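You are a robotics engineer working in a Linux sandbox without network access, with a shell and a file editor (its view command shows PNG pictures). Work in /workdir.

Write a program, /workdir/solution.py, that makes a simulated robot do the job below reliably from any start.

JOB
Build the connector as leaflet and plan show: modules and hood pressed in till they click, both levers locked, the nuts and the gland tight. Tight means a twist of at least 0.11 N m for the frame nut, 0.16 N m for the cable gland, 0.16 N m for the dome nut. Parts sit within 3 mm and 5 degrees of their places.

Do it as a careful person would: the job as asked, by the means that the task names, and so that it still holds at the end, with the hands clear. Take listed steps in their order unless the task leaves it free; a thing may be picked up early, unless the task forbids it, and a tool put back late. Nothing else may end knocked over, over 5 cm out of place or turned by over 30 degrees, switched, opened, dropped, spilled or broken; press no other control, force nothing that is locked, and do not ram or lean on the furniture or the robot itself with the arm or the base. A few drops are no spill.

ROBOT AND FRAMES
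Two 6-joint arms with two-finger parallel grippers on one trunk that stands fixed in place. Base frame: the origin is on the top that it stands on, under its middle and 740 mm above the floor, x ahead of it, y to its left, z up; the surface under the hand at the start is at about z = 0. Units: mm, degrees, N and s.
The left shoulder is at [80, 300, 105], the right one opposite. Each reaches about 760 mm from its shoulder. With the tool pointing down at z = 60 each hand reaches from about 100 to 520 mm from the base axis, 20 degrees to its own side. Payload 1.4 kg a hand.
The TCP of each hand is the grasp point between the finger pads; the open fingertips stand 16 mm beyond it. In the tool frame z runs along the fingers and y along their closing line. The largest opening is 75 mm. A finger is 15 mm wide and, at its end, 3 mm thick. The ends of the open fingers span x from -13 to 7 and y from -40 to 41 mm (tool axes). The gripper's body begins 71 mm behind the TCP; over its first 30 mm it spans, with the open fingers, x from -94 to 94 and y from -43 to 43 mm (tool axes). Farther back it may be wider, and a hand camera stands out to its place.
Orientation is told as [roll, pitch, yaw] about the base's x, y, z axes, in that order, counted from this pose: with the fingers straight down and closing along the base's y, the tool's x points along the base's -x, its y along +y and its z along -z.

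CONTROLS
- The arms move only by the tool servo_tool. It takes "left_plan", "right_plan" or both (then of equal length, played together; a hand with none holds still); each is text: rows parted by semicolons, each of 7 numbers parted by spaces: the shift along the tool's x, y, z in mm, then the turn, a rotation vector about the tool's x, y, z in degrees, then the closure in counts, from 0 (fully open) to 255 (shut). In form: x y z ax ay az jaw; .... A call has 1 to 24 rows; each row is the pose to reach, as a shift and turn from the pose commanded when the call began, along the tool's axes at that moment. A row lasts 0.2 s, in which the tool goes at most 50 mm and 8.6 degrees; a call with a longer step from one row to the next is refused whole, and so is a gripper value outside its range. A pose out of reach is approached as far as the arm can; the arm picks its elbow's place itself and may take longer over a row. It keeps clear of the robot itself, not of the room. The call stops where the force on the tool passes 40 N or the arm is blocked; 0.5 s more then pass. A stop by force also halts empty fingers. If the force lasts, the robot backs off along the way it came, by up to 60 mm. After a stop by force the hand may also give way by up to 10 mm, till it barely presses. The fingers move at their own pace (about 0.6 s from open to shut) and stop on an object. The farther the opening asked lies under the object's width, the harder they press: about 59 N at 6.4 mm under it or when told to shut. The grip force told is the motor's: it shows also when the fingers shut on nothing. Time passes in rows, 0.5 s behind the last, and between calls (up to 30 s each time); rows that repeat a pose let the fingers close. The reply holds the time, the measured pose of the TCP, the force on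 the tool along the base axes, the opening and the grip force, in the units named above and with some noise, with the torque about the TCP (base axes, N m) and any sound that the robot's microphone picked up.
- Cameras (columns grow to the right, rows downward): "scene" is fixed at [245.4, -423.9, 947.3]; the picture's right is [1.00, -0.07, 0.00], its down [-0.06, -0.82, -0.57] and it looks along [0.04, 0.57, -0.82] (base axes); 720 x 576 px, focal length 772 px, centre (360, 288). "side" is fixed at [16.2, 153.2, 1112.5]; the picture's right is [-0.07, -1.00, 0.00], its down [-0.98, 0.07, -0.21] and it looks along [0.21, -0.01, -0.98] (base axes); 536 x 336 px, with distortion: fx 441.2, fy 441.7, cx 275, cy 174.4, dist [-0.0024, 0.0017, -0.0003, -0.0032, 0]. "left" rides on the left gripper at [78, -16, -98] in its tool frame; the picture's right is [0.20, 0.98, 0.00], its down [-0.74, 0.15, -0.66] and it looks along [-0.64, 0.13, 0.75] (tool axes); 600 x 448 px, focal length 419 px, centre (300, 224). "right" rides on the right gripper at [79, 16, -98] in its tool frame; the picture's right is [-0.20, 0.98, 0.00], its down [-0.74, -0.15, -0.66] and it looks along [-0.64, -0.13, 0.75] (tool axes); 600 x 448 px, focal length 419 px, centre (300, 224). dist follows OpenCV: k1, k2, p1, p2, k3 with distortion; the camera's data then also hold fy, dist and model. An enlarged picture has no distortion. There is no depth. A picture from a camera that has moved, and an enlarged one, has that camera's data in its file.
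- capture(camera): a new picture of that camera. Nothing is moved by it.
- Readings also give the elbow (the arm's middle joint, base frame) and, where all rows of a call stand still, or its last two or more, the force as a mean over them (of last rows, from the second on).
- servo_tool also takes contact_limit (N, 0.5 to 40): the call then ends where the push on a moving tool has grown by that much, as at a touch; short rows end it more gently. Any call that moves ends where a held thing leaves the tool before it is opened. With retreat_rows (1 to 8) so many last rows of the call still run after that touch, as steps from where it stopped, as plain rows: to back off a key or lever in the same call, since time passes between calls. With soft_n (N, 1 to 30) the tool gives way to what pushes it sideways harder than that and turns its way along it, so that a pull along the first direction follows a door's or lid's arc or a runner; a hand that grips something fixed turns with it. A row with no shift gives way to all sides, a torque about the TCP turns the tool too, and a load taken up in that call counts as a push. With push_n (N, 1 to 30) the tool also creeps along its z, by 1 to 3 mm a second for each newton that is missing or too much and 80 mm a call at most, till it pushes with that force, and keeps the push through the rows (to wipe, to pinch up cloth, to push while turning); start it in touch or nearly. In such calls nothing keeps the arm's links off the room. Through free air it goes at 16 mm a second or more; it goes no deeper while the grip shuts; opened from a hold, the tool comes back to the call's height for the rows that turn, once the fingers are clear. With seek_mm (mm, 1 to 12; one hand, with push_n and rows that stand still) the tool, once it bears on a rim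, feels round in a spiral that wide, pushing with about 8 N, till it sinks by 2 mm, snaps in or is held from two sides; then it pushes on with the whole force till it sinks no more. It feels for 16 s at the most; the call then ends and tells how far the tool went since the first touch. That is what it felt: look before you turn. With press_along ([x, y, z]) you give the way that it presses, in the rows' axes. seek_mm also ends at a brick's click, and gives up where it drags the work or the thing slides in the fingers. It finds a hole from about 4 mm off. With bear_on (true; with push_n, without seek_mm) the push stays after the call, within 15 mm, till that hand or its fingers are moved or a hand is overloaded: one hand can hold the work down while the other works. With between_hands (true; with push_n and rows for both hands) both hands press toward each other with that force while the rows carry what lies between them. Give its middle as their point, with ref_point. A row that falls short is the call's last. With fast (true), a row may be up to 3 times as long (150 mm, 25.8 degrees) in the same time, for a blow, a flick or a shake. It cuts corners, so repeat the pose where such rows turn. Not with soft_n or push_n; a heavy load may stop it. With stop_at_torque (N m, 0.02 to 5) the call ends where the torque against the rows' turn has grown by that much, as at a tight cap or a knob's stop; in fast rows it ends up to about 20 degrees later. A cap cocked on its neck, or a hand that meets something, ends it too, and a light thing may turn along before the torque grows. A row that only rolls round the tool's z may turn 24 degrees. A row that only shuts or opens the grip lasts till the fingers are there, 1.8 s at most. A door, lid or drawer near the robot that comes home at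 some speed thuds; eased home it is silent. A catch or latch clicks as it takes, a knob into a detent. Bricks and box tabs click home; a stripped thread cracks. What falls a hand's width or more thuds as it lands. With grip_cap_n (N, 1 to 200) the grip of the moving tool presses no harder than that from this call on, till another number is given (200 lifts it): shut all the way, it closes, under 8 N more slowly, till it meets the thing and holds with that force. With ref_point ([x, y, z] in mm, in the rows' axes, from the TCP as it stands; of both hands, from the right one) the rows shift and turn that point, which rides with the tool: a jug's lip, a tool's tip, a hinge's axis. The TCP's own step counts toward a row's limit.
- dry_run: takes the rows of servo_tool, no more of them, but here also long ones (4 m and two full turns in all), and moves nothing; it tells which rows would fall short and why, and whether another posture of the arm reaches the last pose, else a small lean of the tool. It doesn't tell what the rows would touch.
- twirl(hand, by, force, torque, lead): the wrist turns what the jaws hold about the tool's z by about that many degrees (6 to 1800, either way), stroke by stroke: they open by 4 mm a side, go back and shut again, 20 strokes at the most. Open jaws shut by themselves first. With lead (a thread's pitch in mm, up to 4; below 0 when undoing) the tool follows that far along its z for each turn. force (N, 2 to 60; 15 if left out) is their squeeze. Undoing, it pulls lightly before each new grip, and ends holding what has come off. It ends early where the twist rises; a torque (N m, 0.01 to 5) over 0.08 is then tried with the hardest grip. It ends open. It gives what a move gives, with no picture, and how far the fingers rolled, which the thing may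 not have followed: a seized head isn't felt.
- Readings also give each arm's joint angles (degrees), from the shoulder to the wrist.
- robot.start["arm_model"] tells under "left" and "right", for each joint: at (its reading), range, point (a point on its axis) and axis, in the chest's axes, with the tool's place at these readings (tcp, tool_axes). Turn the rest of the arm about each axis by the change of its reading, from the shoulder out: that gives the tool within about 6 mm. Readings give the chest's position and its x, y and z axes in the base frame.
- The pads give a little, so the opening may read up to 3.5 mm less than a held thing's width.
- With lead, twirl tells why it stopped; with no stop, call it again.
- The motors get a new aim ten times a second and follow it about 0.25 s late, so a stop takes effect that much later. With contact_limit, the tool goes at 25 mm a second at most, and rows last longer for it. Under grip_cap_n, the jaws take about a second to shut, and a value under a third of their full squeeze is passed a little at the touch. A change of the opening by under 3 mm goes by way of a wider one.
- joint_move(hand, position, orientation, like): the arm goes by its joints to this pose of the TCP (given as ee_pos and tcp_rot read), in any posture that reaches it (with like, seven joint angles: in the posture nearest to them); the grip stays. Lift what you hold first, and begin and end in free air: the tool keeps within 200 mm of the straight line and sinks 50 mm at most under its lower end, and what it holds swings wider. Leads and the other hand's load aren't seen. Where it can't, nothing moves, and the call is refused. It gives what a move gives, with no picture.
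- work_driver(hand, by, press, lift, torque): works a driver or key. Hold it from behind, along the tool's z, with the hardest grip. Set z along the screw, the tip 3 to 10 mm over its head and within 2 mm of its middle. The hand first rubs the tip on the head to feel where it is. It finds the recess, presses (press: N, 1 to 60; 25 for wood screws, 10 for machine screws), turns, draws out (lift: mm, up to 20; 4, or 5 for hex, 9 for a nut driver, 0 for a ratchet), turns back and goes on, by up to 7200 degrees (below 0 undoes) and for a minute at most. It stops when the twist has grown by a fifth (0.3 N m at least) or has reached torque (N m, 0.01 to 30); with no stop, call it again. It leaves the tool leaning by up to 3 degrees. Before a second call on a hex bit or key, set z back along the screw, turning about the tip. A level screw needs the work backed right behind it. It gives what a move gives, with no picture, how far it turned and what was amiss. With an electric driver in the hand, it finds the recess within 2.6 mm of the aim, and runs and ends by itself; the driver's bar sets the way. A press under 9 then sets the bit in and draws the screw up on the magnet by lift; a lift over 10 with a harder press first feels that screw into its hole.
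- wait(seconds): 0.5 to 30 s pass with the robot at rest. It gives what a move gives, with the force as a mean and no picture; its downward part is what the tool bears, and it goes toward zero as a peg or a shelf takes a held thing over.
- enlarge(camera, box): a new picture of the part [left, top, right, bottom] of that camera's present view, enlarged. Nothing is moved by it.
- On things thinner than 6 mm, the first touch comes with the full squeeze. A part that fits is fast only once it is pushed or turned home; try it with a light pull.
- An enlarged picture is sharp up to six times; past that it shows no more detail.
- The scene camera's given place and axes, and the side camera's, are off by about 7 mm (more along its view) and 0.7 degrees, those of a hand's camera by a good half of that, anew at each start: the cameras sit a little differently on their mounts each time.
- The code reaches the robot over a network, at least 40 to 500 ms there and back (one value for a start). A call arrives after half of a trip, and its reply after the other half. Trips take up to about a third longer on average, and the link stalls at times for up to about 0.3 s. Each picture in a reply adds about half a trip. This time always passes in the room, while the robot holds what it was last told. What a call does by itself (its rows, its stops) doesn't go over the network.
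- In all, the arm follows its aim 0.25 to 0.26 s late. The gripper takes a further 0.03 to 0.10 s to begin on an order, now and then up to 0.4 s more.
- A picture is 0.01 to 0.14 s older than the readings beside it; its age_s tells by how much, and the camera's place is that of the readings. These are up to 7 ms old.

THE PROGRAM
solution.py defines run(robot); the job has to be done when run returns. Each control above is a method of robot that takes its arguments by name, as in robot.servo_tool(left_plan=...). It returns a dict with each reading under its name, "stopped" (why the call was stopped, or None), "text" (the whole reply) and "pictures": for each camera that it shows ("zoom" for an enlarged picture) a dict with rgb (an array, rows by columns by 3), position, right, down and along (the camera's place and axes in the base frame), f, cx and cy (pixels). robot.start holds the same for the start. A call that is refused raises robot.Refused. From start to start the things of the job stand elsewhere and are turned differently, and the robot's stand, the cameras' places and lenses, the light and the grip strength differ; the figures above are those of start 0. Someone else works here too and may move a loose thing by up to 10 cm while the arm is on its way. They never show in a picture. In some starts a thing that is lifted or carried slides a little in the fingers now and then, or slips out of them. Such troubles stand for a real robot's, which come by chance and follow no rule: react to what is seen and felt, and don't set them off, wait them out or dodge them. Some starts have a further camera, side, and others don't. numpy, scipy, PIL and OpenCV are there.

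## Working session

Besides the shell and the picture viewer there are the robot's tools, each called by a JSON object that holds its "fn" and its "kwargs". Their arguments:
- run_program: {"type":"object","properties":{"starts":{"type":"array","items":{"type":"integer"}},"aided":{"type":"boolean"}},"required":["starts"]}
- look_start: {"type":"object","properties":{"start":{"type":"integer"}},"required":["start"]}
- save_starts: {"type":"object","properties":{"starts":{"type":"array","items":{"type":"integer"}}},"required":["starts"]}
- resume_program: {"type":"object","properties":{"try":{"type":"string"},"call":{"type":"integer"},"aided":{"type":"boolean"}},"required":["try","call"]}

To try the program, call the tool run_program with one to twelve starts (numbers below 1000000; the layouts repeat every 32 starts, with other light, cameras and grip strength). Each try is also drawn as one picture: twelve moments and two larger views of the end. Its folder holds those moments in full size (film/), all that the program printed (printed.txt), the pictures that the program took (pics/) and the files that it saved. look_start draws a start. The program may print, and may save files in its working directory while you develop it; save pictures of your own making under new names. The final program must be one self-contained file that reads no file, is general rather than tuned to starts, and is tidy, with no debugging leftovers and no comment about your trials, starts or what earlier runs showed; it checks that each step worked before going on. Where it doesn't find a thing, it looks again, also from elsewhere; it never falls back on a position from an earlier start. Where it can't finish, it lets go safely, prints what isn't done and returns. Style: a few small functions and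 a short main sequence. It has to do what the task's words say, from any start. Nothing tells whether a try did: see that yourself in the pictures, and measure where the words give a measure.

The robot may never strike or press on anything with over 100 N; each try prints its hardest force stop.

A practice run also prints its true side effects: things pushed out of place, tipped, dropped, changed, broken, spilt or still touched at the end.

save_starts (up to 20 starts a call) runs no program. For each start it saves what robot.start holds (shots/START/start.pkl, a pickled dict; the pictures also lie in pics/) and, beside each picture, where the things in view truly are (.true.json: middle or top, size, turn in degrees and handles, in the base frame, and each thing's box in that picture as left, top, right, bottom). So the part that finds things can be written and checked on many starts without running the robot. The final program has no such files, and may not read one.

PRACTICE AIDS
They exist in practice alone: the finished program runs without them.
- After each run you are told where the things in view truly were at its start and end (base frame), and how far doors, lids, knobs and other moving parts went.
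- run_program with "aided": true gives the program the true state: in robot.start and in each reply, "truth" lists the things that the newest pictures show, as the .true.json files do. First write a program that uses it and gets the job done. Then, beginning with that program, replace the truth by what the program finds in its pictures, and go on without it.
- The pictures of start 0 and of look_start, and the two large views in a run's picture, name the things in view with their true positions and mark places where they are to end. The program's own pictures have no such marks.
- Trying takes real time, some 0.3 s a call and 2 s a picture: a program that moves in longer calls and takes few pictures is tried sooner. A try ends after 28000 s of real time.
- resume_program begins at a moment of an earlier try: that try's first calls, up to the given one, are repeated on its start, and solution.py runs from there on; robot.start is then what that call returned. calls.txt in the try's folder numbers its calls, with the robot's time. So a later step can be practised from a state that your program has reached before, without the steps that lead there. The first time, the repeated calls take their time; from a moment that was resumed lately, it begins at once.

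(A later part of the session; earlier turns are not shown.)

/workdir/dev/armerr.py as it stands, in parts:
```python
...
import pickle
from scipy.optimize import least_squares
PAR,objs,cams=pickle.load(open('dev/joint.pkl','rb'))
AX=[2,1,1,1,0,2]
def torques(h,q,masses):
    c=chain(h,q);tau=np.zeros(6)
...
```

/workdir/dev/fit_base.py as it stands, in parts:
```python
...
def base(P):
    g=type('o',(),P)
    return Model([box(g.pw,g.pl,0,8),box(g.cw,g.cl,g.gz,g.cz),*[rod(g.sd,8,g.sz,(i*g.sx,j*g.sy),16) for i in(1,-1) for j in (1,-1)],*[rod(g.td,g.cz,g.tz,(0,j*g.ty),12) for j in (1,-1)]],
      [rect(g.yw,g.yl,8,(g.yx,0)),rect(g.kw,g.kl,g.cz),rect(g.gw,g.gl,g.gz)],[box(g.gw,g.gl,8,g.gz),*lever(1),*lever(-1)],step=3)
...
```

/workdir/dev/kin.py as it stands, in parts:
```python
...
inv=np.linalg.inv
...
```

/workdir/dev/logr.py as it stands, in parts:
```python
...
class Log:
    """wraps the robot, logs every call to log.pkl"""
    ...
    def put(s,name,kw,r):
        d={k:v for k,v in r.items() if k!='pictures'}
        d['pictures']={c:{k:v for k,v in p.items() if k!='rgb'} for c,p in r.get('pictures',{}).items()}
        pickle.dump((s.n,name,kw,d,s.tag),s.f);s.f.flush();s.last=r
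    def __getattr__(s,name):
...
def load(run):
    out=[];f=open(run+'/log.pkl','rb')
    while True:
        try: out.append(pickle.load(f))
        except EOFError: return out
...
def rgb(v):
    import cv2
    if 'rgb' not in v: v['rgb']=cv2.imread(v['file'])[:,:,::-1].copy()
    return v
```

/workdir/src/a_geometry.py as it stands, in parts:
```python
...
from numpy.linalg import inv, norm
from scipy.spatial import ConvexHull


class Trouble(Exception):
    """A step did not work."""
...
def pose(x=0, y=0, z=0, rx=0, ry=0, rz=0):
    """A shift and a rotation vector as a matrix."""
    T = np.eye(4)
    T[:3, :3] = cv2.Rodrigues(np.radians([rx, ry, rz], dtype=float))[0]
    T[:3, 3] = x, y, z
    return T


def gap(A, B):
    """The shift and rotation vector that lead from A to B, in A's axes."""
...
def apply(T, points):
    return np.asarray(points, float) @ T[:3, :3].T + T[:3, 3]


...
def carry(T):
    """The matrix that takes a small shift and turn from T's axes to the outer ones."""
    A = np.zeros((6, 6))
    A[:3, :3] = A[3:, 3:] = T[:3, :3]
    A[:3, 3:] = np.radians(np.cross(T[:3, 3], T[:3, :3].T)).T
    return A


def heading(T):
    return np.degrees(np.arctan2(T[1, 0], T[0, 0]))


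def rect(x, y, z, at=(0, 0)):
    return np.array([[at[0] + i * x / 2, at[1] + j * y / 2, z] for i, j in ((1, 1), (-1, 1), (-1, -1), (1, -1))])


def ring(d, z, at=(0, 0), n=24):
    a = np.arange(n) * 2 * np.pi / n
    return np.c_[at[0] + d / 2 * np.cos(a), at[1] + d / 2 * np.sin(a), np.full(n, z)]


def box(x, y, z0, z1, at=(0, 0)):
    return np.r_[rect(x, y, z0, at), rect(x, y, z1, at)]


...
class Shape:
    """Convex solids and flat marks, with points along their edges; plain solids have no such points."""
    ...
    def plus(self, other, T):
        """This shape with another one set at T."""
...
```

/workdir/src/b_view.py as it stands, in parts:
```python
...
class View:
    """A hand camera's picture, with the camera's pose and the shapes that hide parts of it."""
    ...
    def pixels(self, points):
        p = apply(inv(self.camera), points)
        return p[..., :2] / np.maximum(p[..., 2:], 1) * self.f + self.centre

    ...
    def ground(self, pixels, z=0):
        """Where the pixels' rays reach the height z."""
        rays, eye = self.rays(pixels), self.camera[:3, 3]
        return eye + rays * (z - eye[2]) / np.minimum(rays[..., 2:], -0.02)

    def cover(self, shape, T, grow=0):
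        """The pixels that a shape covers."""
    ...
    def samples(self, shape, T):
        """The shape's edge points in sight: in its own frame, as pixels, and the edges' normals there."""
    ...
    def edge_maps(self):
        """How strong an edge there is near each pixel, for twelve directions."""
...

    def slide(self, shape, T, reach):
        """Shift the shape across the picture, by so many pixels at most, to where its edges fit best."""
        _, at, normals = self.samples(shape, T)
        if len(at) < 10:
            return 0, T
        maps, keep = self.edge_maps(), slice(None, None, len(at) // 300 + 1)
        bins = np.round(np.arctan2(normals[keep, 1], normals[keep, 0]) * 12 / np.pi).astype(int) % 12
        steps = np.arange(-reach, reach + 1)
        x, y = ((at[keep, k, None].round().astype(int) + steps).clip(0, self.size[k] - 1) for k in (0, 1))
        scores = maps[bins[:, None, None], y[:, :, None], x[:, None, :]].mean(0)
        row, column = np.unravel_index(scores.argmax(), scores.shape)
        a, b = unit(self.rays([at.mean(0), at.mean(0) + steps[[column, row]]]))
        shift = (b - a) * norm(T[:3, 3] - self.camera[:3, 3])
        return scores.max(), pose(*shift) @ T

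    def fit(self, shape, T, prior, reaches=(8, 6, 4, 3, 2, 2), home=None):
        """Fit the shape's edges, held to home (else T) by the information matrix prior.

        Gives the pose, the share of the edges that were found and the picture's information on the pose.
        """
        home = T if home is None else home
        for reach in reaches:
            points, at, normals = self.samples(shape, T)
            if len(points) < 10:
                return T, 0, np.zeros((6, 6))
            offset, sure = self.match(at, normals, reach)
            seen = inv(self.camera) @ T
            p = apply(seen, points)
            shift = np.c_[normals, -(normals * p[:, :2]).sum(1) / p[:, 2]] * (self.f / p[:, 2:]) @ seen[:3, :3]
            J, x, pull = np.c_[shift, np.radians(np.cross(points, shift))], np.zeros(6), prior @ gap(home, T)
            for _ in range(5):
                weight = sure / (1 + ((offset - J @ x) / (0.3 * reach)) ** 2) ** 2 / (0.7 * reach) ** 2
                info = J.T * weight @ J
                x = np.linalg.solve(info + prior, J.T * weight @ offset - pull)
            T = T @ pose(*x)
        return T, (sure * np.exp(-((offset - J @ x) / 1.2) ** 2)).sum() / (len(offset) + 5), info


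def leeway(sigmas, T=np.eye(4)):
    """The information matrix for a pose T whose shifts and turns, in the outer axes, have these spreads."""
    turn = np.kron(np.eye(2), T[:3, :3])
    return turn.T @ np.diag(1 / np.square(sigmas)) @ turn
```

View /workdir/pics/m.png

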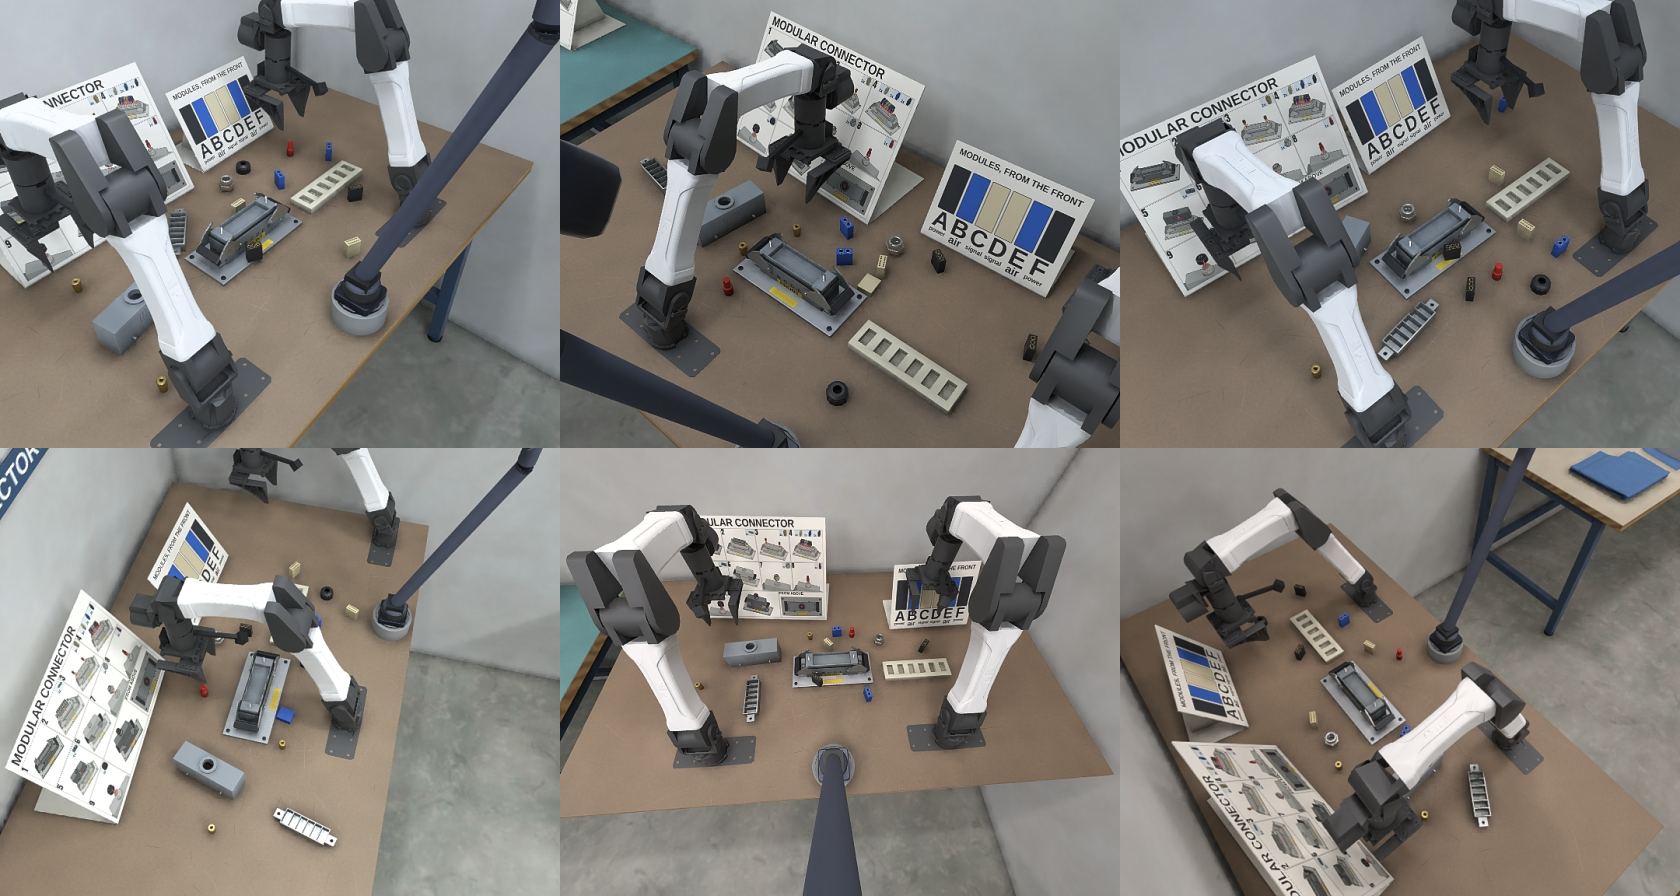

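```bash
cd /workdir; python3 - <<'E'
import re
s=open('src/b_view.py').read()
a=s.index('    def slide(');b=s.index('    def fit(')
s=s[:a]+'''    def slide(self, shape, T, reach):
        """Shift the shape over the table, by reach at most, to where its edges fit best; give score and pose."""
        points, _, normals = self.samples(shape, T)
        if len(points) < 10:
            return 0, T
        keep = np.linspace(0, len(points) - 1, min(len(points), 120)).astype(int)
        bins = np.round(np.arctan2(normals[keep, 1], normals[keep, 0]) * 12 / np.pi).astype(int) % 12
        steps = np.linspace(-reach, reach, int(0.7 * reach * self.f / norm(T[:3, 3] - self.camera[:3, 3])) | 1)
        shifts = np.stack(np.meshgrid(steps, steps, 0), -1).reshape(-1, 3) * (len(steps) > 1)
        at = self.pixels(apply(T, points[keep]) + shifts[:, None]).round().astype(int).clip(0, self.size - 1)
        scores = self.edge_maps()[bins, at[..., 1], at[..., 0]].mean(1)
        return scores.max(), pose(*shifts[scores.argmax()]) @ T

'''+s[b:]
open('src/b_view.py','w').write(s)
E
cat > src/c_shapes.py <<'E'
# ---------------------------------------------------------------- the things, each in its own frame

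def lever_shape(side):
    """An open lever, in the base's frame: two cheeks and the bar between them."""
    cheek = ((42, 38), (42, 46), (68, 62), (80, 68), (100, 45), (90, 22))
    cheeks = [[(i * x, side * y, z) for x in (24, 28) for y, z in cheek] for i in (1, -1)]
    return Shape(plain=[*cheeks, box(56, 22, 22, 48, (0, side * 92))])


def module_shape(d, contacts):
    return Shape([box(14, 30.6, 0, 35.8)], [ring(d, 35.8, at, 8 if d < 3 else 16) for at in contacts], step=1.5)


def board_shape(width, run, height, depth):
    """A leaning board, from the middle of its front foot."""
    face = np.array([(0, width / 2, 0), (0, -width / 2, 0), (run, -width / 2, height), (run, width / 2, height)])
    return Shape(marks=[face], plain=[np.r_[face, rect(1, width, 0, (depth, 0))]], step=6)


SIDES = (1, -1)
SLOTS = 17 * (np.arange(6) - 2.5)
STUD = 63.6
BASE = Shape([box(108.7, 239.3, 0, 8), box(41.7, 147.9, 58, 65.5),
              *[rod(9.8, 8, 8.8, (i * 44, j * 108.9), 16) for i, j in product(SIDES, SIDES)],
              *[rod(4, 65.5, 81.5, (0, j * STUD), 12) for j in SIDES]],
             [rect(13.7, 59.7, 8, (-43, 0)), rect(38, 107, 65.5), rect(48.5, 154.2, 58)],
             [box(48.5, 154.2, 8, 58)], step=3)
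HOLDER = Shape([box(200, 60, 0, 17.5)], [rect(16.9, 33, 17.5, (32 * k, 0)) for k in np.arange(6) - 2.5], step=3)
LEAFLET, PLAN = board_shape(420, 135, 265, 193), board_shape(270, 90, 179, 143)
FRAME = Shape([box(36.7, 102.2, 0, 22), *[box(19.6, 21.1, 11, 13.5, (0, j * 61.65)) for j in SIDES]],
              [*[rect(32.4, 16, 22, (0, y)) for y in SLOTS], *[ring(7, 13.5, (0, j * STUD), 12) for j in SIDES]])
NUT = Shape([rod(13.8, 0, 11.2), np.r_[rod(15.5, 11.2, 25), ring(13.5, 25.6)]], [ring(6.3, 25.6)], step=1.5)
POWER = module_shape(4.9, [(0, 8.7 * j) for j in (-1, 0, 1)])
AIR = module_shape(6.8, [(0, 6.5 * j) for j in SIDES])
SIGNAL = module_shape(2.3, [(3.6 * i, 4.35 * (j - 2.5)) for i in SIDES for j in range(6)])
HOOD = Shape([box(50.2, 154, 0, 59.5), rod(39.2, 59.5, 64.5),
              *[apply(pose(0, j * 45, 13.4, ry=90 * i), rod(5.3, 25.1, 30.5, n=12)) for i, j in product(SIDES, SIDES)]],
             [ring(24.7, 64.5)], step=3)
GLAND = Shape([rod(24, 0, 8), apply(pose(rz=30), rod(37.1, 8, 18.5, n=6)), rod(27, 18.5, 30.5)], [ring(19.1, 30.5)])
BUNG = Shape([rod(17.7, 0, 19.6), rod(12.8, 19.6, 39.4)], step=1.5)
DOME = Shape([np.r_[rod(36, 0, 15.2), ring(24.2, 22.3)]], [ring(14.3, 22.3)])
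ROOM = Shape(plain=[box(3000, 3000, -200, 0), box(120, 120, 0, 1100)])  # the table and the camera mast
WALLS = Shape(plain=[box(100, 3000, 0, 1200, (500, 0)), box(3000, 100, 0, 1200, (0, -720))])  # in the base's frame

# A finger's sections, from the tip back: z, least x, inner y and outer y (from the pad's face).
FINGER = np.array([(14.5, -5.9, 0, 2.8), (-12.4, -29.2, 0.8, 7.6), (-45, -58.9, 3, 21.2), (-66, -94, 3, 37)])


def finger_section(z, side, opening, count=2):
    back, inner, outer = (np.interp(-z, -FINGER[:, 0], FINGER[:, k]) for k in (1, 2, 3))
    return [(x, side * (opening / 2 + y), z) for x in np.linspace(back, 6.3, count) for y in (inner, outer)]


@lru_cache(64)
def finger_shape(opening):
    """Both fingers in the tool's frame; only the outline of their front parts is used for fits."""
    pieces = [finger_section(a, side, opening) + finger_section(b, side, opening)
              for a, b in zip(FINGER[:, 0], FINGER[1:, 0]) for side in SIDES]
    shape = Shape(pieces[:4], plain=pieces[4:], step=1.5)
    shape.edges = shape.edges[(np.abs(shape.edges[:, 5]) > 0.1) | (shape.edges[:, 2] > 10)] * np.r_[np.ones(12), 0]
    return shape


@lru_cache(64)
def hand_balls(opening, side):
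    """Balls (x, y, z, radius) that fill the fingers, the gripper's body and the camera, in the tool's frame."""
    fingers = [(*p, 0) for z in (14.5, 9, 3, -4, -12, -21, -32, -45, -55, -66) for i in SIDES
               for p in finger_section(z, i, opening, 3 + int((14.5 - z) / 10))]
    body = [(x, y, -86, 20) for x in range(-80, 1, 20) for y in (-30, 0, 30)]
    camera = [(x, -16 * side, -104, 25 if x > 70 else 14) for x in (5, 30, 55, 80)]
    return np.array(fingers + body + camera + [(-44, 0, z, 38) for z in (-115, -145)], float)


E
cat > src/d_arm.py <<'E'
# ---------------------------------------------------------------- the arms

DOWN = np.diag([-1.0, 1, -1, 1])  # the tool with its fingers straight down
LIMITS = np.array([(-148, 173), (-88, 118), (20, 175), (-88, 88), (25, 155), (-118, 118)], float)
FOREARM = np.hypot(245, 60)


def link_frames(side, q):
    """Each joint's frame and the tool's, as the motors tell them."""
    frames = [pose(60, 300 * side, 64.1, rz=-side * q[0])]
    for step in (pose(20, 0, 40.9, ry=q[1]), pose(z=264, ry=q[2] - 90), pose(245, 0, 60, ry=q[3] - 90),
                 pose(z=-74, rx=side * (q[4] - 90)), pose(z=-35.3, rz=side * q[5]), pose(-44, 0, -131) @ DOWN):
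        frames.append(frames[-1] @ step)
    return frames


def joint_angles(side, T):
    """The joint angles at which the motors tell the pose T; not a number where it is out of reach."""
    wrist = apply(T, (-44, 0, -166.3)) - (60, 300 * side, 105)
    azimuth = np.degrees(np.arctan2(wrist[1], wrist[0]))
    M = pose(rz=-azimuth) @ T @ DOWN
    pitch, lean, roll = np.arctan2(M[0, 2], M[2, 2]), -np.arcsin(M[1, 2].clip(-1, 1)), np.arctan2(M[1, 0], M[1, 1])
    r, z = np.hypot(*wrist[:2]) - 20 + 74 * np.sin(pitch), wrist[2] + 74 * np.cos(pitch)
    d = np.hypot(r, z)
    if not 20 < d < 264 + FOREARM:
        return np.full(6, np.nan)
    shoulder = np.arctan2(r, z) - np.arccos((264 ** 2 + d * d - FOREARM ** 2) / (528 * d))
    elbow = np.pi - np.arccos((264 ** 2 + FOREARM ** 2 - d * d) / (528 * FOREARM)) + np.arctan2(60, 245)
    return np.r_[-side * azimuth, np.degrees(
        [shoulder, elbow, pitch + np.pi - shoulder - elbow, np.pi / 2 + side * lean, side * roll])]


def spare(q):
    """How far the joints stay from their limits; below zero where they cannot get there."""
    return -99 if np.isnan(q[0]) else min((q - LIMITS[:, 0]).min(), (LIMITS[:, 1] - q).min())


def camera_pose(picture):
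    T = np.eye(4)
    T[:3] = np.array([picture[key] for key in ('right', 'down', 'along', 'position')]).T
    return T @ pose(*gap(np.eye(4), T) * [0, 0, 0, 0, 0, 0])


class Arm:
    """One arm, driven in true poses: its readings are corrected by the errors that calibration finds."""

    def __init__(self, robot, name):
        self.robot, self.name, self.side = robot, name, 1 if name == 'left' else -1
        self.errors = np.zeros(12)  # of the arm's foot (shift and turn) and of its six joints
        self.jaw = 0
        self.load = None  # the part in the fingers
        self.read(robot.start)
        self.told_mount = inv(self.told) @ camera_pose(robot.start['pictures'][name])
        self.mount = self.told_mount  # the camera in the tool's frame

    def read(self, reply):
        roll, pitch, yaw = reply[self.name + '_tcp_rot']
        self.told = pose(*reply[self.name + '_ee_pos'], rz=yaw) @ pose(ry=pitch) @ pose(rx=roll) @ DOWN
        self.q = joint_angles(self.side, self.told)
        self.opening = reply[self.name + '_grip_width']
        self.force = np.array(reply[self.name + '_contact_force'])
        self.torque = np.array(reply[self.name + '_ft_torque'])
        return reply

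    def foot(self):
        place = pose(60, 300 * self.side)
        return place @ pose(*self.errors[:6]) @ inv(place)

    def frames(self, q):
        return self.foot() @ link_frames(self.side, q + self.errors[6:])

    def tool(self, q=None):
        return self.frames(self.q if q is None else q)[-1]

    def joints(self, T):
        return joint_angles(self.side, inv(self.foot()) @ T) - self.errors[6:]

    def balls(self, q, opening=None):
        """Balls that fill the hand, and others that fill the arm's links."""
        frames = self.frames(q)
        hand = hand_balls(round(self.opening if opening is None else opening), self.side)
        corners = frames[[0, 1, 2, 3, 4], :3, 3]
        links = np.vstack([np.linspace(a, b, n) for a, b, n in zip(corners, corners[1:], (2, 8, 8, 3))])
        return np.c_[apply(frames[-1], hand[:, :3]), hand[:, 3]], np.c_[links, np.full(len(links), 45)]

    def drive(self, path, **options):
        """Run through joint positions, one a row; give the last reply, which comes early at a stop."""
        poses = [self.told] + [link_frames(self.side, q)[-1] for q in path]
        for first in range(0, len(path), 24):
            rows = [' '.join(f'{v:.2f}' for v in gap(poses[first], T)) + f' {self.jaw}' for T in poses[first + 1:][:24]]
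            reply = self.read(self.robot.servo_tool(**{self.name + '_plan': ';'.join(rows)}, **options))
            if reply['stopped']:
                break
        return reply

    def swing(self, corners):
        """Move by the joints through the given positions, starting and ending gently."""
        fine = np.vstack([np.linspace(a, b, 40) for a, b in zip([self.q, *corners], corners)])
        poses = [link_frames(self.side, q)[-1] for q in fine]
        steps = [gap(a, b) for a, b in zip(poses, poses[1:])]
        rows = np.cumsum([0] + [max(norm(step[:3]) / 45, norm(step[3:]) / 8, 1e-6) for step in steps])
        times = np.linspace(0, 1, int(rows[-1]) + 5)
        done = np.cumsum(np.minimum(np.minimum(times, 1 - times) * len(times) / 3, 1))[1:]
        reply = self.drive(np.array([np.interp(done / done[-1] * rows[-1], rows, joint) for joint in fine.T]).T)
        if reply['stopped']:
            raise Trouble(f'the {self.name} arm was stopped on its way: {reply["stopped"]}')

    def line(self, T, speed=100, **options):
        """Move the tool straight to T, at so many mm a second."""
        start = self.tool()
        step = gap(start, T)
        count = int(max(norm(step[:3]) / (0.2 * speed), norm(step[3:]) / 7)) + 1
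        path = [self.joints(start @ pose(*step * k / count)) for k in range(1, count + 1)]
        if spare(path[-1]) < -3:
            raise Trouble(f'the {self.name} arm cannot reach a pose')
        return self.drive(path, **options)

    def settle(self, T, within=0.4, tries=6):
        """Move to T and take up what the joints' friction leaves."""
        for _ in range(tries):
            miss = gap(self.tool(), T)
            if norm(miss[:3]) < within and norm(miss[3:]) < 2 * within:
                break
            self.line(T)

    def set_jaws(self, opening, **options):
        self.jaw = int(np.clip(round(255 * (1 - opening / 75)), 0, 255))
        return self.drive([self.q], **options)

    def look(self, at=None, radius=0):
        """A picture from the hand's camera; with a point, enlarged to show so much around it."""
        zoom = 1
        if at is not None:
            point = apply(inv(self.tool() @ self.mount), at)
            zoom = np.clip(224 * point[2] / (419 * radius), 1, 4)
        if zoom > 1.2:
            half = np.array([300, 224]) / zoom
            middle = np.clip(point[:2] / point[2] * 419 + (300, 224), half, (600, 448) - half)
            frame = np.r_[middle - half, middle + half].round().astype(int).tolist()
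            picture = self.robot.enlarge(camera=self.name, box=frame)['pictures']['zoom']
        else:
            picture = self.robot.capture(camera=self.name)['pictures'][self.name]
        q = joint_angles(self.side, camera_pose(picture) @ inv(self.told_mount))
        view = View(picture, self.tool(q) @ self.mount)
        view.arm, view.q, view.tool = self, q, self.tool(q)
        view.free = ~view.cover(finger_shape(round(self.opening)), view.tool, 3)
        return view

    def fit_mount(self):
        """Find where the camera truly sits, from the fingers' outline at several openings."""
        T, prior = inv(self.mount), leeway([4, 4, 4, 0.3, 0.3, 0.3])
        for opening, reaches in ((75, (24, 16, 12, 8, 6, 4, 3, 2)), (40, (8, 6, 4, 3, 2)), (14, (6, 4, 3, 2))):
            self.set_jaws(opening)
            view = View(self.robot.capture(camera=self.name)['pictures'][self.name], np.eye(4))
            fitted, share, info = view.fit(finger_shape(self.opening), T, prior, reaches)
            note('mount', self.name, opening, self.opening, share, gap(inv(self.told_mount), fitted))
            if share > 0.35:
                T, prior = fitted, prior + 0.05 * info
        self.mount = inv(T)


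E
python3 -c "
import pickle
d=pickle.load(open('shots/3/start.pkl','rb'));print({k:v for k,v in d['pictures']['left'].items() if k!='rgb'})
import sys;sys.path.insert(0,'dev')
from logr import *
L=load('runs/008_start5')
for n,name,kw,d,t in L:
    if name=='enlarge': print(kw,d);break
print([ (name,kw,d) for n,name,kw,d,t in L if name=='capture'][3][2].keys())
print(set(p['f'] for s in range(32) for c,p in pickle.load(open(f'shots/{s}/start.pkl','rb'))['pictures'].items() if c in('left','right')))
"; file runs/008_start5/pics/*zoom*png | head -3
```

```text
{'position': array([321.3, 281.8, 216. ]), 'right': array([-0.2032,  0.9791,  0.0065]), 'down': array([0.7529, 0.152 , 0.6403]), 'along': array([ 0.626,  0.135, -0.768]), 'f': 419.0, 'cx': 300.0, 'cy': 224.0, 'age_s': 0.072}
{'camera': 'left', 'box': [np.float64(130.46132463560565), np.float64(8.734569368005893), np.float64(465.6650552573556), np.float64(260.13736733431836)]} {'stopped': None, 'text': '1.78 times; it has an f, cx and cy of its own', '1.78 times; it has an f, cx and cy of its own': '', 'truth': [{'name': 'module frame', 'centre': [410.0, 402.0, 11.0], 'size': [144.0, 37.0, 22.0], 'yaw': -175.0, 'tilt': 0, 'foot_top_z': [0.0, 22.0]}, {'name': 'sealing bung', 'centre': [407.0, -292.0, 20.0], 'size': [18.0, 18.0, 40.0], 'yaw': 56.0, 'tilt': 0, 'foot_top_z': [0.0, 40.0]}, {'name': 'frame nut', 'centre': [217.0, 235.0, 13.0], 'size': [16.0, 16.0, 26.0], 'yaw': 15.0, 'tilt': 0, 'foot_top_z': [0.0, 26.0]}, {'name': 'frame nut', 'centre': [464.0, 283.0, 13.0], 'size': [16.0, 16.0, 26.0], 'yaw': 128.0, 'tilt': 0, 'foot_top_z': [0.0, 26.0]}, {'name': 'power module', 'centre': [406.0, -139.0, 18.0], 'size': [14.0, 31.0, 36.0], 'yaw': -97.0, 'tilt': 0, 'foot_top_z': [0.0, 36.0]}, {'name': 'air module', 'centre':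 [187.0, -228.0, 18.0], 'size': [14.0, 31.0, 36.0], 'yaw': 148.0, 'tilt': 0, 'foot_top_z': [0.0, 36.0]}, {'name': 'signal module', 'centre': [342.0, -315.0, 18.0], 'size': [14.0, 31.0, 36.0], 'yaw': -99.0, 'tilt': 0, 'foot_top_z': [0.0, 36.0]}, {'name': 'signal module', 'centre': [404.0, 37.0, 18.0], 'size': [14.0, 31.0, 36.0], 'yaw': 159.0, 'tilt': 0, 'foot_top_z': [0.0, 36.0]}, {'name': 'air module', 'centre': [434.0, -370.0, 18.0], 'size': [14.0, 31.0, 36.0], 'yaw': 22.0, 'tilt': 0, 'foot_top_z': [0.0, 36.0]}, {'name': 'power module', 'centre': [133.0, -47.0, 18.0], 'size': [14.0, 31.0, 36.0], 'yaw': -11.0, 'tilt': 0, 'foot_top_z': [0.0, 36.0]}, {'name': 'connector hood', 'centre': [335.0, 212.0, 33.0], 'size': [155.0, 62.0, 65.0], 'yaw': -159.0, 'tilt': 0, 'foot_top_z': [0.0, 65.0]}, {'name': 'cable gland', 'centre': [390.0, -26.0, 16.0], 'size': [32.0, 37.0, 31.0], 'yaw': 84.0, 'tilt': 0, 'foot_top_z': [0.0, 31.0]}, {'name': 'dome nut', 'centre': [357.0, -215.0, 11.0], 'size': [36.0, 36.0, 22.0], 'yaw': -93.0, 'tilt': 0, 'foot_top_z': [0.0, 23.0]}, {'name': 'module holder', 'centre': [263.0, -265.0, 9.0], 'size': [200.0, 60.0, 18.0], 'yaw': -90.0, 'tilt': 0, 'foot_top_z': [0.0, 18.0]}, {'name': 'right locking lever', 'centre': [283.0, -99.0, 41.0], 'handles': [[283.0, -112.0, 34.0]], 'moves': 'turns', 'axis': [1.0, 0.0, 0.0], 'pivot': [283.0, -55.0, 42.0], 'now': 35.0, 'shut_open': [0.0, 35.0]}, {'name': 'module plan', 'centre': [567.0, -249.0, 89.0], 'size': [270.0, 143.0, 179.0], 'yaw': -93.0, 'tilt': 0, 'foot_top_z': [0.0, 179.0]}], 'pictures': {'zoom': {'position': array([372.6, 372.3, 276.9]), 'right': array([-0.93, -0.34, -0.16]), 'down': array([-0.37,  0.89,  0.26]), 'along': array([ 0.06,  0.3 , -0.95]), 'f': 746.6, 'cx': 303.4, 'cy': 383.7, 'age_s': 0.041}}}
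dict_keys(['stopped', 'text', 'taken', 'truth', 'pictures'])
{419.0}bash: file: command not found
```

```bash
cd /workdir; python3 - <<'E'
s=open('src/d_arm.py').read()
s=s.replace('''    T[:3] = np.array([picture[key] for key in ('right', 'down', 'along', 'position')]).T
    return T @ pose(*gap(np.eye(4), T) * [0, 0, 0, 0, 0, 0])
''','''    u, _, v = np.linalg.svd(np.array([picture[key] for key in ('right', 'down', 'along')]).T)
    T[:3] = np.c_[u @ v, picture['position']]
    return T
''')
s=s.replace('''        self.told_mount = inv(self.told) @ camera_pose(robot.start['pictures'][name])
''','''        self.lens = robot.start['pictures'][name]
        self.told_mount = inv(self.told) @ camera_pose(self.lens)
''')
s=s.replace('''        zoom = 1
        if at is not None:
            point = apply(inv(self.tool() @ self.mount), at)
            zoom = np.clip(224 * point[2] / (419 * radius), 1, 4)
        if zoom > 1.2:
            half = np.array([300, 224]) / zoom
            middle = np.clip(point[:2] / point[2] * 419 + (300, 224), half, (600, 448) - half)
''','''        zoom, f, centre = 1, self.lens['f'], np.array([self.lens['cx'], self.lens['cy']])
        if at is not None:
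            point = apply(inv(self.tool() @ self.mount), at)
            zoom = np.clip(centre[1] * point[2] / (f * radius), 1, 4)
        if zoom > 1.2:
            half = centre / zoom
            middle = np.clip(point[:2] / point[2] * f + centre, half, 2 * centre - half)
''')
open('src/d_arm.py','w').write(s)
s=open('src/a_geometry.py').read()
s=s.replace("from scipy.spatial import ConvexHull\n","from scipy.optimize import least_squares\nfrom scipy.spatial import ConvexHull\nfrom scipy.spatial.distance import cdist\n")
s=s.replace('''def rect(''','''def upright(T, z=0):
    """The pose on a level surface that is nearest to T."""
    return pose(T[0, 3], T[1, 3], z, rz=heading(T))


def rect(''')
open('src/a_geometry.py','w').write(s)
E
cat > src/e_bench.py <<'E'
# ---------------------------------------------------------------- the bench: what stands where, and free ways

RAISED = np.array([0, 5, 75, 87, 90, 0.0])
PARKED = np.array([0, -12, 62, 45, 90, 0.0])
UNSURVEYED = Shape(plain=[box(2000, 2000, 0, 80), np.r_[rect(400, 1400, 0, (340, 0)), rect(300, 1400, 285, (390, 0))]])


class Thing:
    def __init__(self, name, shape, place):
        self.name, self.shape, self.pose = name, shape, place


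class Bench:
    def __init__(self, robot):
        self.robot = robot
        self.arms = [Arm(robot, 'left'), Arm(robot, 'right')]
        self.base = None
        self.fixtures = []  # the things that are not to be moved
        self.parts = []  # the parts of the job, wherever they are
        self.random = np.random.default_rng(0)

    def other(self, arm):
        return self.arms[arm is self.arms[0]]

    def obstacles(self, *but):
        shape = ROOM
        for thing in self.fixtures + self.parts:
            if thing not in but and thing.pose is not None and all(arm.load is not thing for arm in self.arms):
                shape = shape.plus(thing.shape, thing.pose)
        return shape

    def clearance(self, arm, q, obstacles, opening=None, other_q=None):
        """How far the arm stays from the obstacles, the other arm and its own upper arm."""
        hand, links = arm.balls(q, opening)
        balls = np.vstack([hand, links[3:]])
        others = np.vstack(self.other(arm).balls(self.other(arm).q if other_q is None else other_q))[-45:]
        return min((obstacles.distance(balls[:, :3]) - balls[:, 3]).min(), ball_gap(balls, others) - 10,
                   ball_gap(hand, links[:9]) + 10)

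    def way(self, arm, goal):
        """Corners of a free way by the joints to the goal, or None."""
        obstacles = self.obstacles()

        def room(q):
            free = self.clearance(arm, q, obstacles)
            if arm.load:
                corners = apply(arm.tool(q) @ arm.load.in_hand, np.vstack(arm.load.shape.solids))
                free = min(free, obstacles.distance(corners).min())
            return free

        def passable(a, b):
            count = int(np.abs((b - a) / [1.5, 2, 2, 3, 4, 5]).max()) + 2
            for q in self.random.permutation(np.linspace(a, b, count)):
                need = min(28, *(free - 1 + 0.3 * norm(q - end) for end, free in ends))
                if spare(q) < min(0, spare(arm.q)) or room(q) < need:
                    return False
            return True

        ends = [(q, room(q)) for q in (arm.q, goal)]
        lifts = [np.array([0, -1, -0.3, 0, 0, 0]) * k for k in (6, 12, 20, 30, 45)]
        ways = [[], *[[arm.q + lift, goal + lift] for lift in lifts]]
        for lift in lifts * 12:
            detour = RAISED + self.random.normal(0, (0, 20, 20, 0, 15, 40))
            detour[0] = (arm.q[0] + goal[0]) / 2
            ways.append([arm.q + lift, detour, goal + lift])
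        for corners in ways:
            stops = [arm.q, *corners, goal]
            if all(passable(a, b) for a, b in zip(stops, stops[1:])):
                return stops[1:]

    def go(self, arm, goal):
        corners = self.way(arm, goal)
        if corners is None:
            raise Trouble(f'no free way for the {arm.name} arm')
        arm.swing(corners)

    def call_up(self, arm):
        """Get the other arm out of this one's way."""
        if np.abs(self.other(arm).q - PARKED).max() > 5:
            self.go(self.other(arm), PARKED)

    def viewpoints(self, arm, target, distances, slants=(0, 20, 35)):
        """Joint positions, free of obstacles, from which the camera sees the target past the fingers."""
        obstacles, aim = self.obstacles(), pose(rx=-12) @ inv(arm.mount)
        for distance, slant in product(distances, slants):
            for azimuth, roll in product(range(0, 360, 45 if slant else 360), range(0, 360, 30)):
                eye = pose(*target, rz=azimuth) @ pose(ry=slant) @ pose(z=distance, rz=roll) @ DOWN
                q = arm.joints(eye @ aim)
                if spare(q) > 3 and self.clearance(arm, q, obstacles, other_q=PARKED) > 25:
                    yield q


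def ball_gap(a, b):
    return (cdist(a[:, :3], b[:, :3]) - a[:, 3:] - b[:, 3]).min()


# ---------------------------------------------------------------- finding the base and calibrating on it

def blobs(mask, least):
    """The middles of a mask's patches, the largest first."""
    _, _, stats, middles = cv2.connectedComponentsWithStats(mask.astype(np.uint8))
    return [middles[k] for k in 1 + np.argsort(-stats[1:, 4]) if stats[k, 4] >= least]


def best_fit(view, shape, guesses, reach, sigmas, keep=3):
    """Slide each guess, fit the most likely ones and give the best as (pose, share, information)."""
    slid = sorted((view.slide(shape, T, reach) for T in guesses), key=lambda found: -found[0])
    fits = [view.fit(shape, T, leeway(sigmas, T), (8, 6, 4, 3, 3, 2, 2)) for _, T in slid[:keep]]
    return max(fits, key=lambda fit: fit[1], default=(None, 0, None))


def spot_base(view):
    """The base's pose, if its yellow strip leads to a good fit."""
    r, g, b = np.moveaxis(view.rgb.astype(float), 2, 0)
    for middle in blobs((g > 1.7 * b + 15) & (g > 0.7 * r) & (r > g) & view.free, 80)[:4]:
        guesses = [pose(*view.ground(middle, 8)[:2], rz=yaw) @ pose(43) for yaw in range(-90, 91, 5)]
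        T, share, _ = best_fit(view, BASE, guesses, 24, (20, 20, 20, 4, 4, 4), keep=5)
        note('base?', share, T[:3, 3], heading(T))
        if share > 0.5 and abs(T[2, 3]) < 45 and T[2, 2] > 0.97:
            return T


def find_base(bench):
    """Sweep both cameras over the middle of the table; the arms turn inward only, as a wall may be near."""
    for reach, turn, arm in product((5, 18, -8), (0, 25, 50), bench.arms):
        bench.call_up(arm)
        bench.go(arm, np.array([turn, reach, 83 - 0.7 * reach, 87, 58, 90]))
        T = spot_base(arm.look())
        if T is not None:
            return arm, T
    raise Trouble('the base was not found')


def varied(positions, count):
    """So many of the joint positions, as unlike each other as can be."""
    scaled = np.array(positions) / [25, 15, 15, 25, 20, 60]
    chosen = [0]
    while len(chosen) < min(count, len(positions)):
        chosen.append(cdist(scaled, scaled[chosen]).min(1).argmax())
    return [positions[k] for k in chosen]


def adjust(arms, marks, sightings):
    """Find the arms' errors and the marks' places that agree best with all sightings of the marks."""
    def misses(x):
        for k, arm in enumerate(arms):
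            arm.errors = x[12 * k:][:12]
        for mark, (a, b, yaw) in zip(marks, x[24:].reshape(-1, 3)):
            mark.pose = pose(a, b, rz=yaw)
        out = [root @ gap(arm.tool(q) @ arm.mount, mark.pose @ inv(seen)) for arm, q, mark, seen, root in sightings]
        return np.r_[np.ravel(out), x[:24] / np.tile([5, 5, 5, 1, 1, 1] + [2.5] * 6, 2)]

    start = np.concatenate([arm.errors for arm in arms] + [(*m.pose[:2, 3], heading(m.pose)) for m in marks])
    fit = least_squares(misses, start, loss='soft_l1', f_scale=2, max_nfev=8)
    out = misses(fit.x)[:-24].reshape(-1, 6)
    note('adjust', norm(out, axis=1))


def sighting(view, mark, guess, reach):
    """Measure a mark from a view: where it lies before the camera, and how that is to be weighed."""
    guesses = [guess @ pose(rz=yaw) for yaw in (-6, -3, 0, 3, 6)]
    T, share, info = best_fit(view, mark.shape, guesses, reach, (reach, reach, reach, 4, 4, 4))
    note('sighting', view.arm.name, mark.name, view.q, share, T is not None and gap(guess, T))
    if share < 0.45:
        return []
    seen = inv(view.camera) @ T
    spread = carry(seen) @ inv(0.05 * info + leeway([30] * 6)) @ carry(seen).T + np.diag([0.5] * 3 + [0.15] * 3) ** 2
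    return [(view.arm, view.q, mark, seen, np.linalg.cholesky(inv(spread)).T)]


def calibrate(bench):
    """Find the base, then look at it and at the holder beside it from many postures of each arm."""
    for arm in bench.arms:
        bench.go(arm, RAISED)
        arm.fit_mount()
        arm.set_jaws(0)
    first, seen = find_base(bench)
    bench.base = Thing('base', BASE.plus(lever_shape(1), np.eye(4)).plus(lever_shape(-1), np.eye(4)), upright(seen))
    holder = Thing('holder', HOLDER, bench.base.pose @ pose(-20, -255, rz=90))
    around = [Thing('walls', WALLS, bench.base.pose), Thing('unsurveyed', UNSURVEYED, bench.base.pose)]
    bench.fixtures += [bench.base, holder, *around]
    sightings = sighting(first.look(), bench.base, seen, 10)
    for arm in (first, bench.other(first)):
        bench.call_up(arm)
        marks = [bench.base, holder]
        stands = [q for mark in marks for q in bench.viewpoints(arm, mark.pose[:3, 3], (260, 350, 440), (0, 25, 45))]
        stands = varied([arm.q] + stands, 10)[1:]
        while stands:
            stands.sort(key=lambda q: np.abs(q - arm.q).max())
            corners = bench.way(arm, stands.pop(0))
            if corners:
                arm.swing(corners)
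                view, known = arm.look(), sum(s[0] is arm for s in sightings)
                for mark in marks:
                    if len(view.samples(mark.shape, mark.pose)[0]) > 130:
                        sightings += sighting(view, mark, mark.pose, 20 if known > 3 else 55)
                adjust(bench.arms, marks, sightings)
                for thing in around:
                    thing.pose = bench.base.pose


E
cat > build.py <<'E'
"""python3 build.py [dev main file] : joins src/*.py; without a dev file builds the final program (note() calls stripped)"""
import sys,glob,ast
src=''.join(open(f).read() for f in sorted(glob.glob('/workdir/src/*.py')))
def strip(src):
    lines=src.split('\n');drop=set()
    for n in ast.walk(ast.parse(src)):
        if isinstance(n,ast.Expr) and isinstance(n.value,ast.Call) and getattr(n.value.func,'id','') in('note','show','checkpoint'): drop|=set(range(n.lineno-1,n.end_lineno))
    return '\n'.join(l for i,l in enumerate(lines) if i not in drop).rstrip()+'\n'
harness=open('/workdir/dev/harness.py').read()
open('/workdir/dev/sol.py','w').write(src+'\n'+harness)
if len(sys.argv)>1: out=src+'\n'+harness+'\n'+open(sys.argv[1]).read()
else: out=strip(src)
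compile(out,'solution.py','exec');open('/workdir/solution.py','w').write(out);print(len(out.split('\n')),'lines')
E
cat > dev/harness.py <<'E'
# ==== dev harness
import sys, pickle, time, io, os, traceback
sys.path.insert(0,'/workdir/dev')
from logr import Log
DEV={'out':None,'robot':None,'n':0}
def _fmt(a):
    if isinstance(a,(float,np.floating)): return '%.2f'%a
    if isinstance(a,np.ndarray): return '['+' '.join(('%.2f'%v if abs(v)<10 else '%.1f'%v) for v in a.ravel())+']'
    return str(a)
def note(*a):
    print(('#%d '%DEV['robot'].n if DEV['robot'] else '')+' '.join(_fmt(x) for x in a),file=DEV['out'] or sys.stdout,flush=True)
def draw(view,items,k=1):
    im=cv2.resize(view.rgb[:,:,::-1],None,fx=k,fy=k,interpolation=cv2.INTER_CUBIC)
    for i,(shape,T) in enumerate(items):
        if T is None: continue
        for u in view.samples(shape,T)[1]: cv2.circle(im,tuple(((u+.5)*k*16-8).astype(int).tolist()),10,((0,255,0),(255,0,255),(0,255,255))[i%3],-1,cv2.LINE_AA,4)
    return im
def show(name,view,*items):
    if DEV['robot']: cv2.imwrite('s%04d_%s.jpg'%(DEV['robot'].n,name),draw(view,items))
class _P(pickle.Pickler):
    def persistent_id(s,o):
        if o is DEV['robot']: return 'robot'
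        if isinstance(o,(Shape,)) or type(o).__name__=='Kind':
            for k,v in globals().items():
                if v is o: return 'G'+k
        if isinstance(o,type) and o.__name__ in globals() and globals()[o.__name__] is o and o.__module__==Arm.__module__: return 'G'+o.__name__
class _U(pickle.Unpickler):
    def persistent_load(s,k): return DEV['robot'] if k=='robot' else globals()[k[1:]]
def checkpoint(name,bench):
    if DEV['robot']:
        with open('ck_%s.pkl'%name,'wb') as f: _P(f).dump(bench)
        note('CHECKPOINT',name,'clock',DEV['robot'].clock,'cpu',time.process_time())
def restore(path):
    b=_U(open(path,'rb')).load()
    return b
def begin(robot,n=0):
    robot=Log(robot);robot.n=n;DEV.update(out=open('dbg.txt','w'),robot=robot);return robot
E
python3 - <<'E'
s=open('/workdir/dev/logr.py').read()
s=s.replace("s.f.flush();s.last=r","s.f.flush();s.last=r;s.clock=r.get('clock',s.__dict__.get('clock',0))")
open('/workdir/dev/logr.py','w').write(s)
E
cat > dev/m_cal.py <<'E'
def run(robot):
    robot=begin(robot);bench=Bench(robot)
    try:
        calibrate(bench);checkpoint('cal',bench)
        for arm in bench.arms: print(arm.name,arm.errors)
        print(bench.base.pose[:3,3],heading(bench.base.pose),gap(bench.base.pose,bench.fixtures[1].pose),robot.clock,robot.n)
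    except Exception: traceback.print_exc(file=sys.stdout)
E
python3 build.py dev/m_cal.py; cat > /tmp/a.py <<'E'
import sys;sys.path.insert(0,'/workdir/dev')
from sol import *
import kin
d=pickle.load(open('shots/3/start.pkl','rb'))
R=type('R',(),dict(start=d))
b=Bench(R);a=b.arms[0];print(a.q,b.arms[1].q,d['right_joint angles'],gap(a.tool(),a.told))
for q in (RAISED,PARKED,np.array([25,5,80,87,58,90.])):
    print(a.frames(q)[:,:3,3].round().tolist(),a.joints(a.tool(q)),b.clearance(a,q,b.obstacles()));t=time.time();print(b.way(a,q),time.time()-t)
E
python3 /tmp/a.py
```

```text
748 lines
[ 0.37 25.76 75.   80.54 90.09  0.47] [ 0.26 26.32 72.63 82.75 89.78  0.56] [0.3, 26.3, 0.0, 72.7, 82.7, 89.8, 0.6] [ 0.  0.  0. -0.  0. -0.]
[[60.0, 300.0, 64.0], [80.0, 300.0, 105.0], [103.0, 300.0, 368.0], [334.0, 300.0, 470.0], [351.0, 300.0, 398.0], [358.0, 300.0, 363.0], [345.0, 300.0, 226.0]] [-0.  5. 75. 87. 90.  0.] 86.45755109042568
[array([ 0.,  5., 75., 87., 90.,  0.])] 0.033316850662231445
[[60.0, 300.0, 64.0], [80.0, 300.0, 105.0], [25.0, 300.0, 363.0], [174.0, 300.0, 567.0], [248.0, 300.0, 560.0], [283.0, 300.0, 557.0], [410.0, 300.0, 502.0]] [ -0. -12.  62.  45.  90.   0.] 96.8901380848178
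[array([  0., -12.,  62.,  45.,  90.,   0.])] 0.05068087577819824
[[60.0, 300.0, 64.0], [78.0, 292.0, 105.0], [99.0, 282.0, 368.0], [315.0, 181.0, 449.0], [325.0, 177.0, 376.0], [321.0, 158.0, 346.0], [287.0, 56.0, 259.0]] [25.  5. 80. 87. 58. 90.] 97.5707714708887
[array([25.,  5., 80., 87., 58., 90.])] 0.04626870155334473
```

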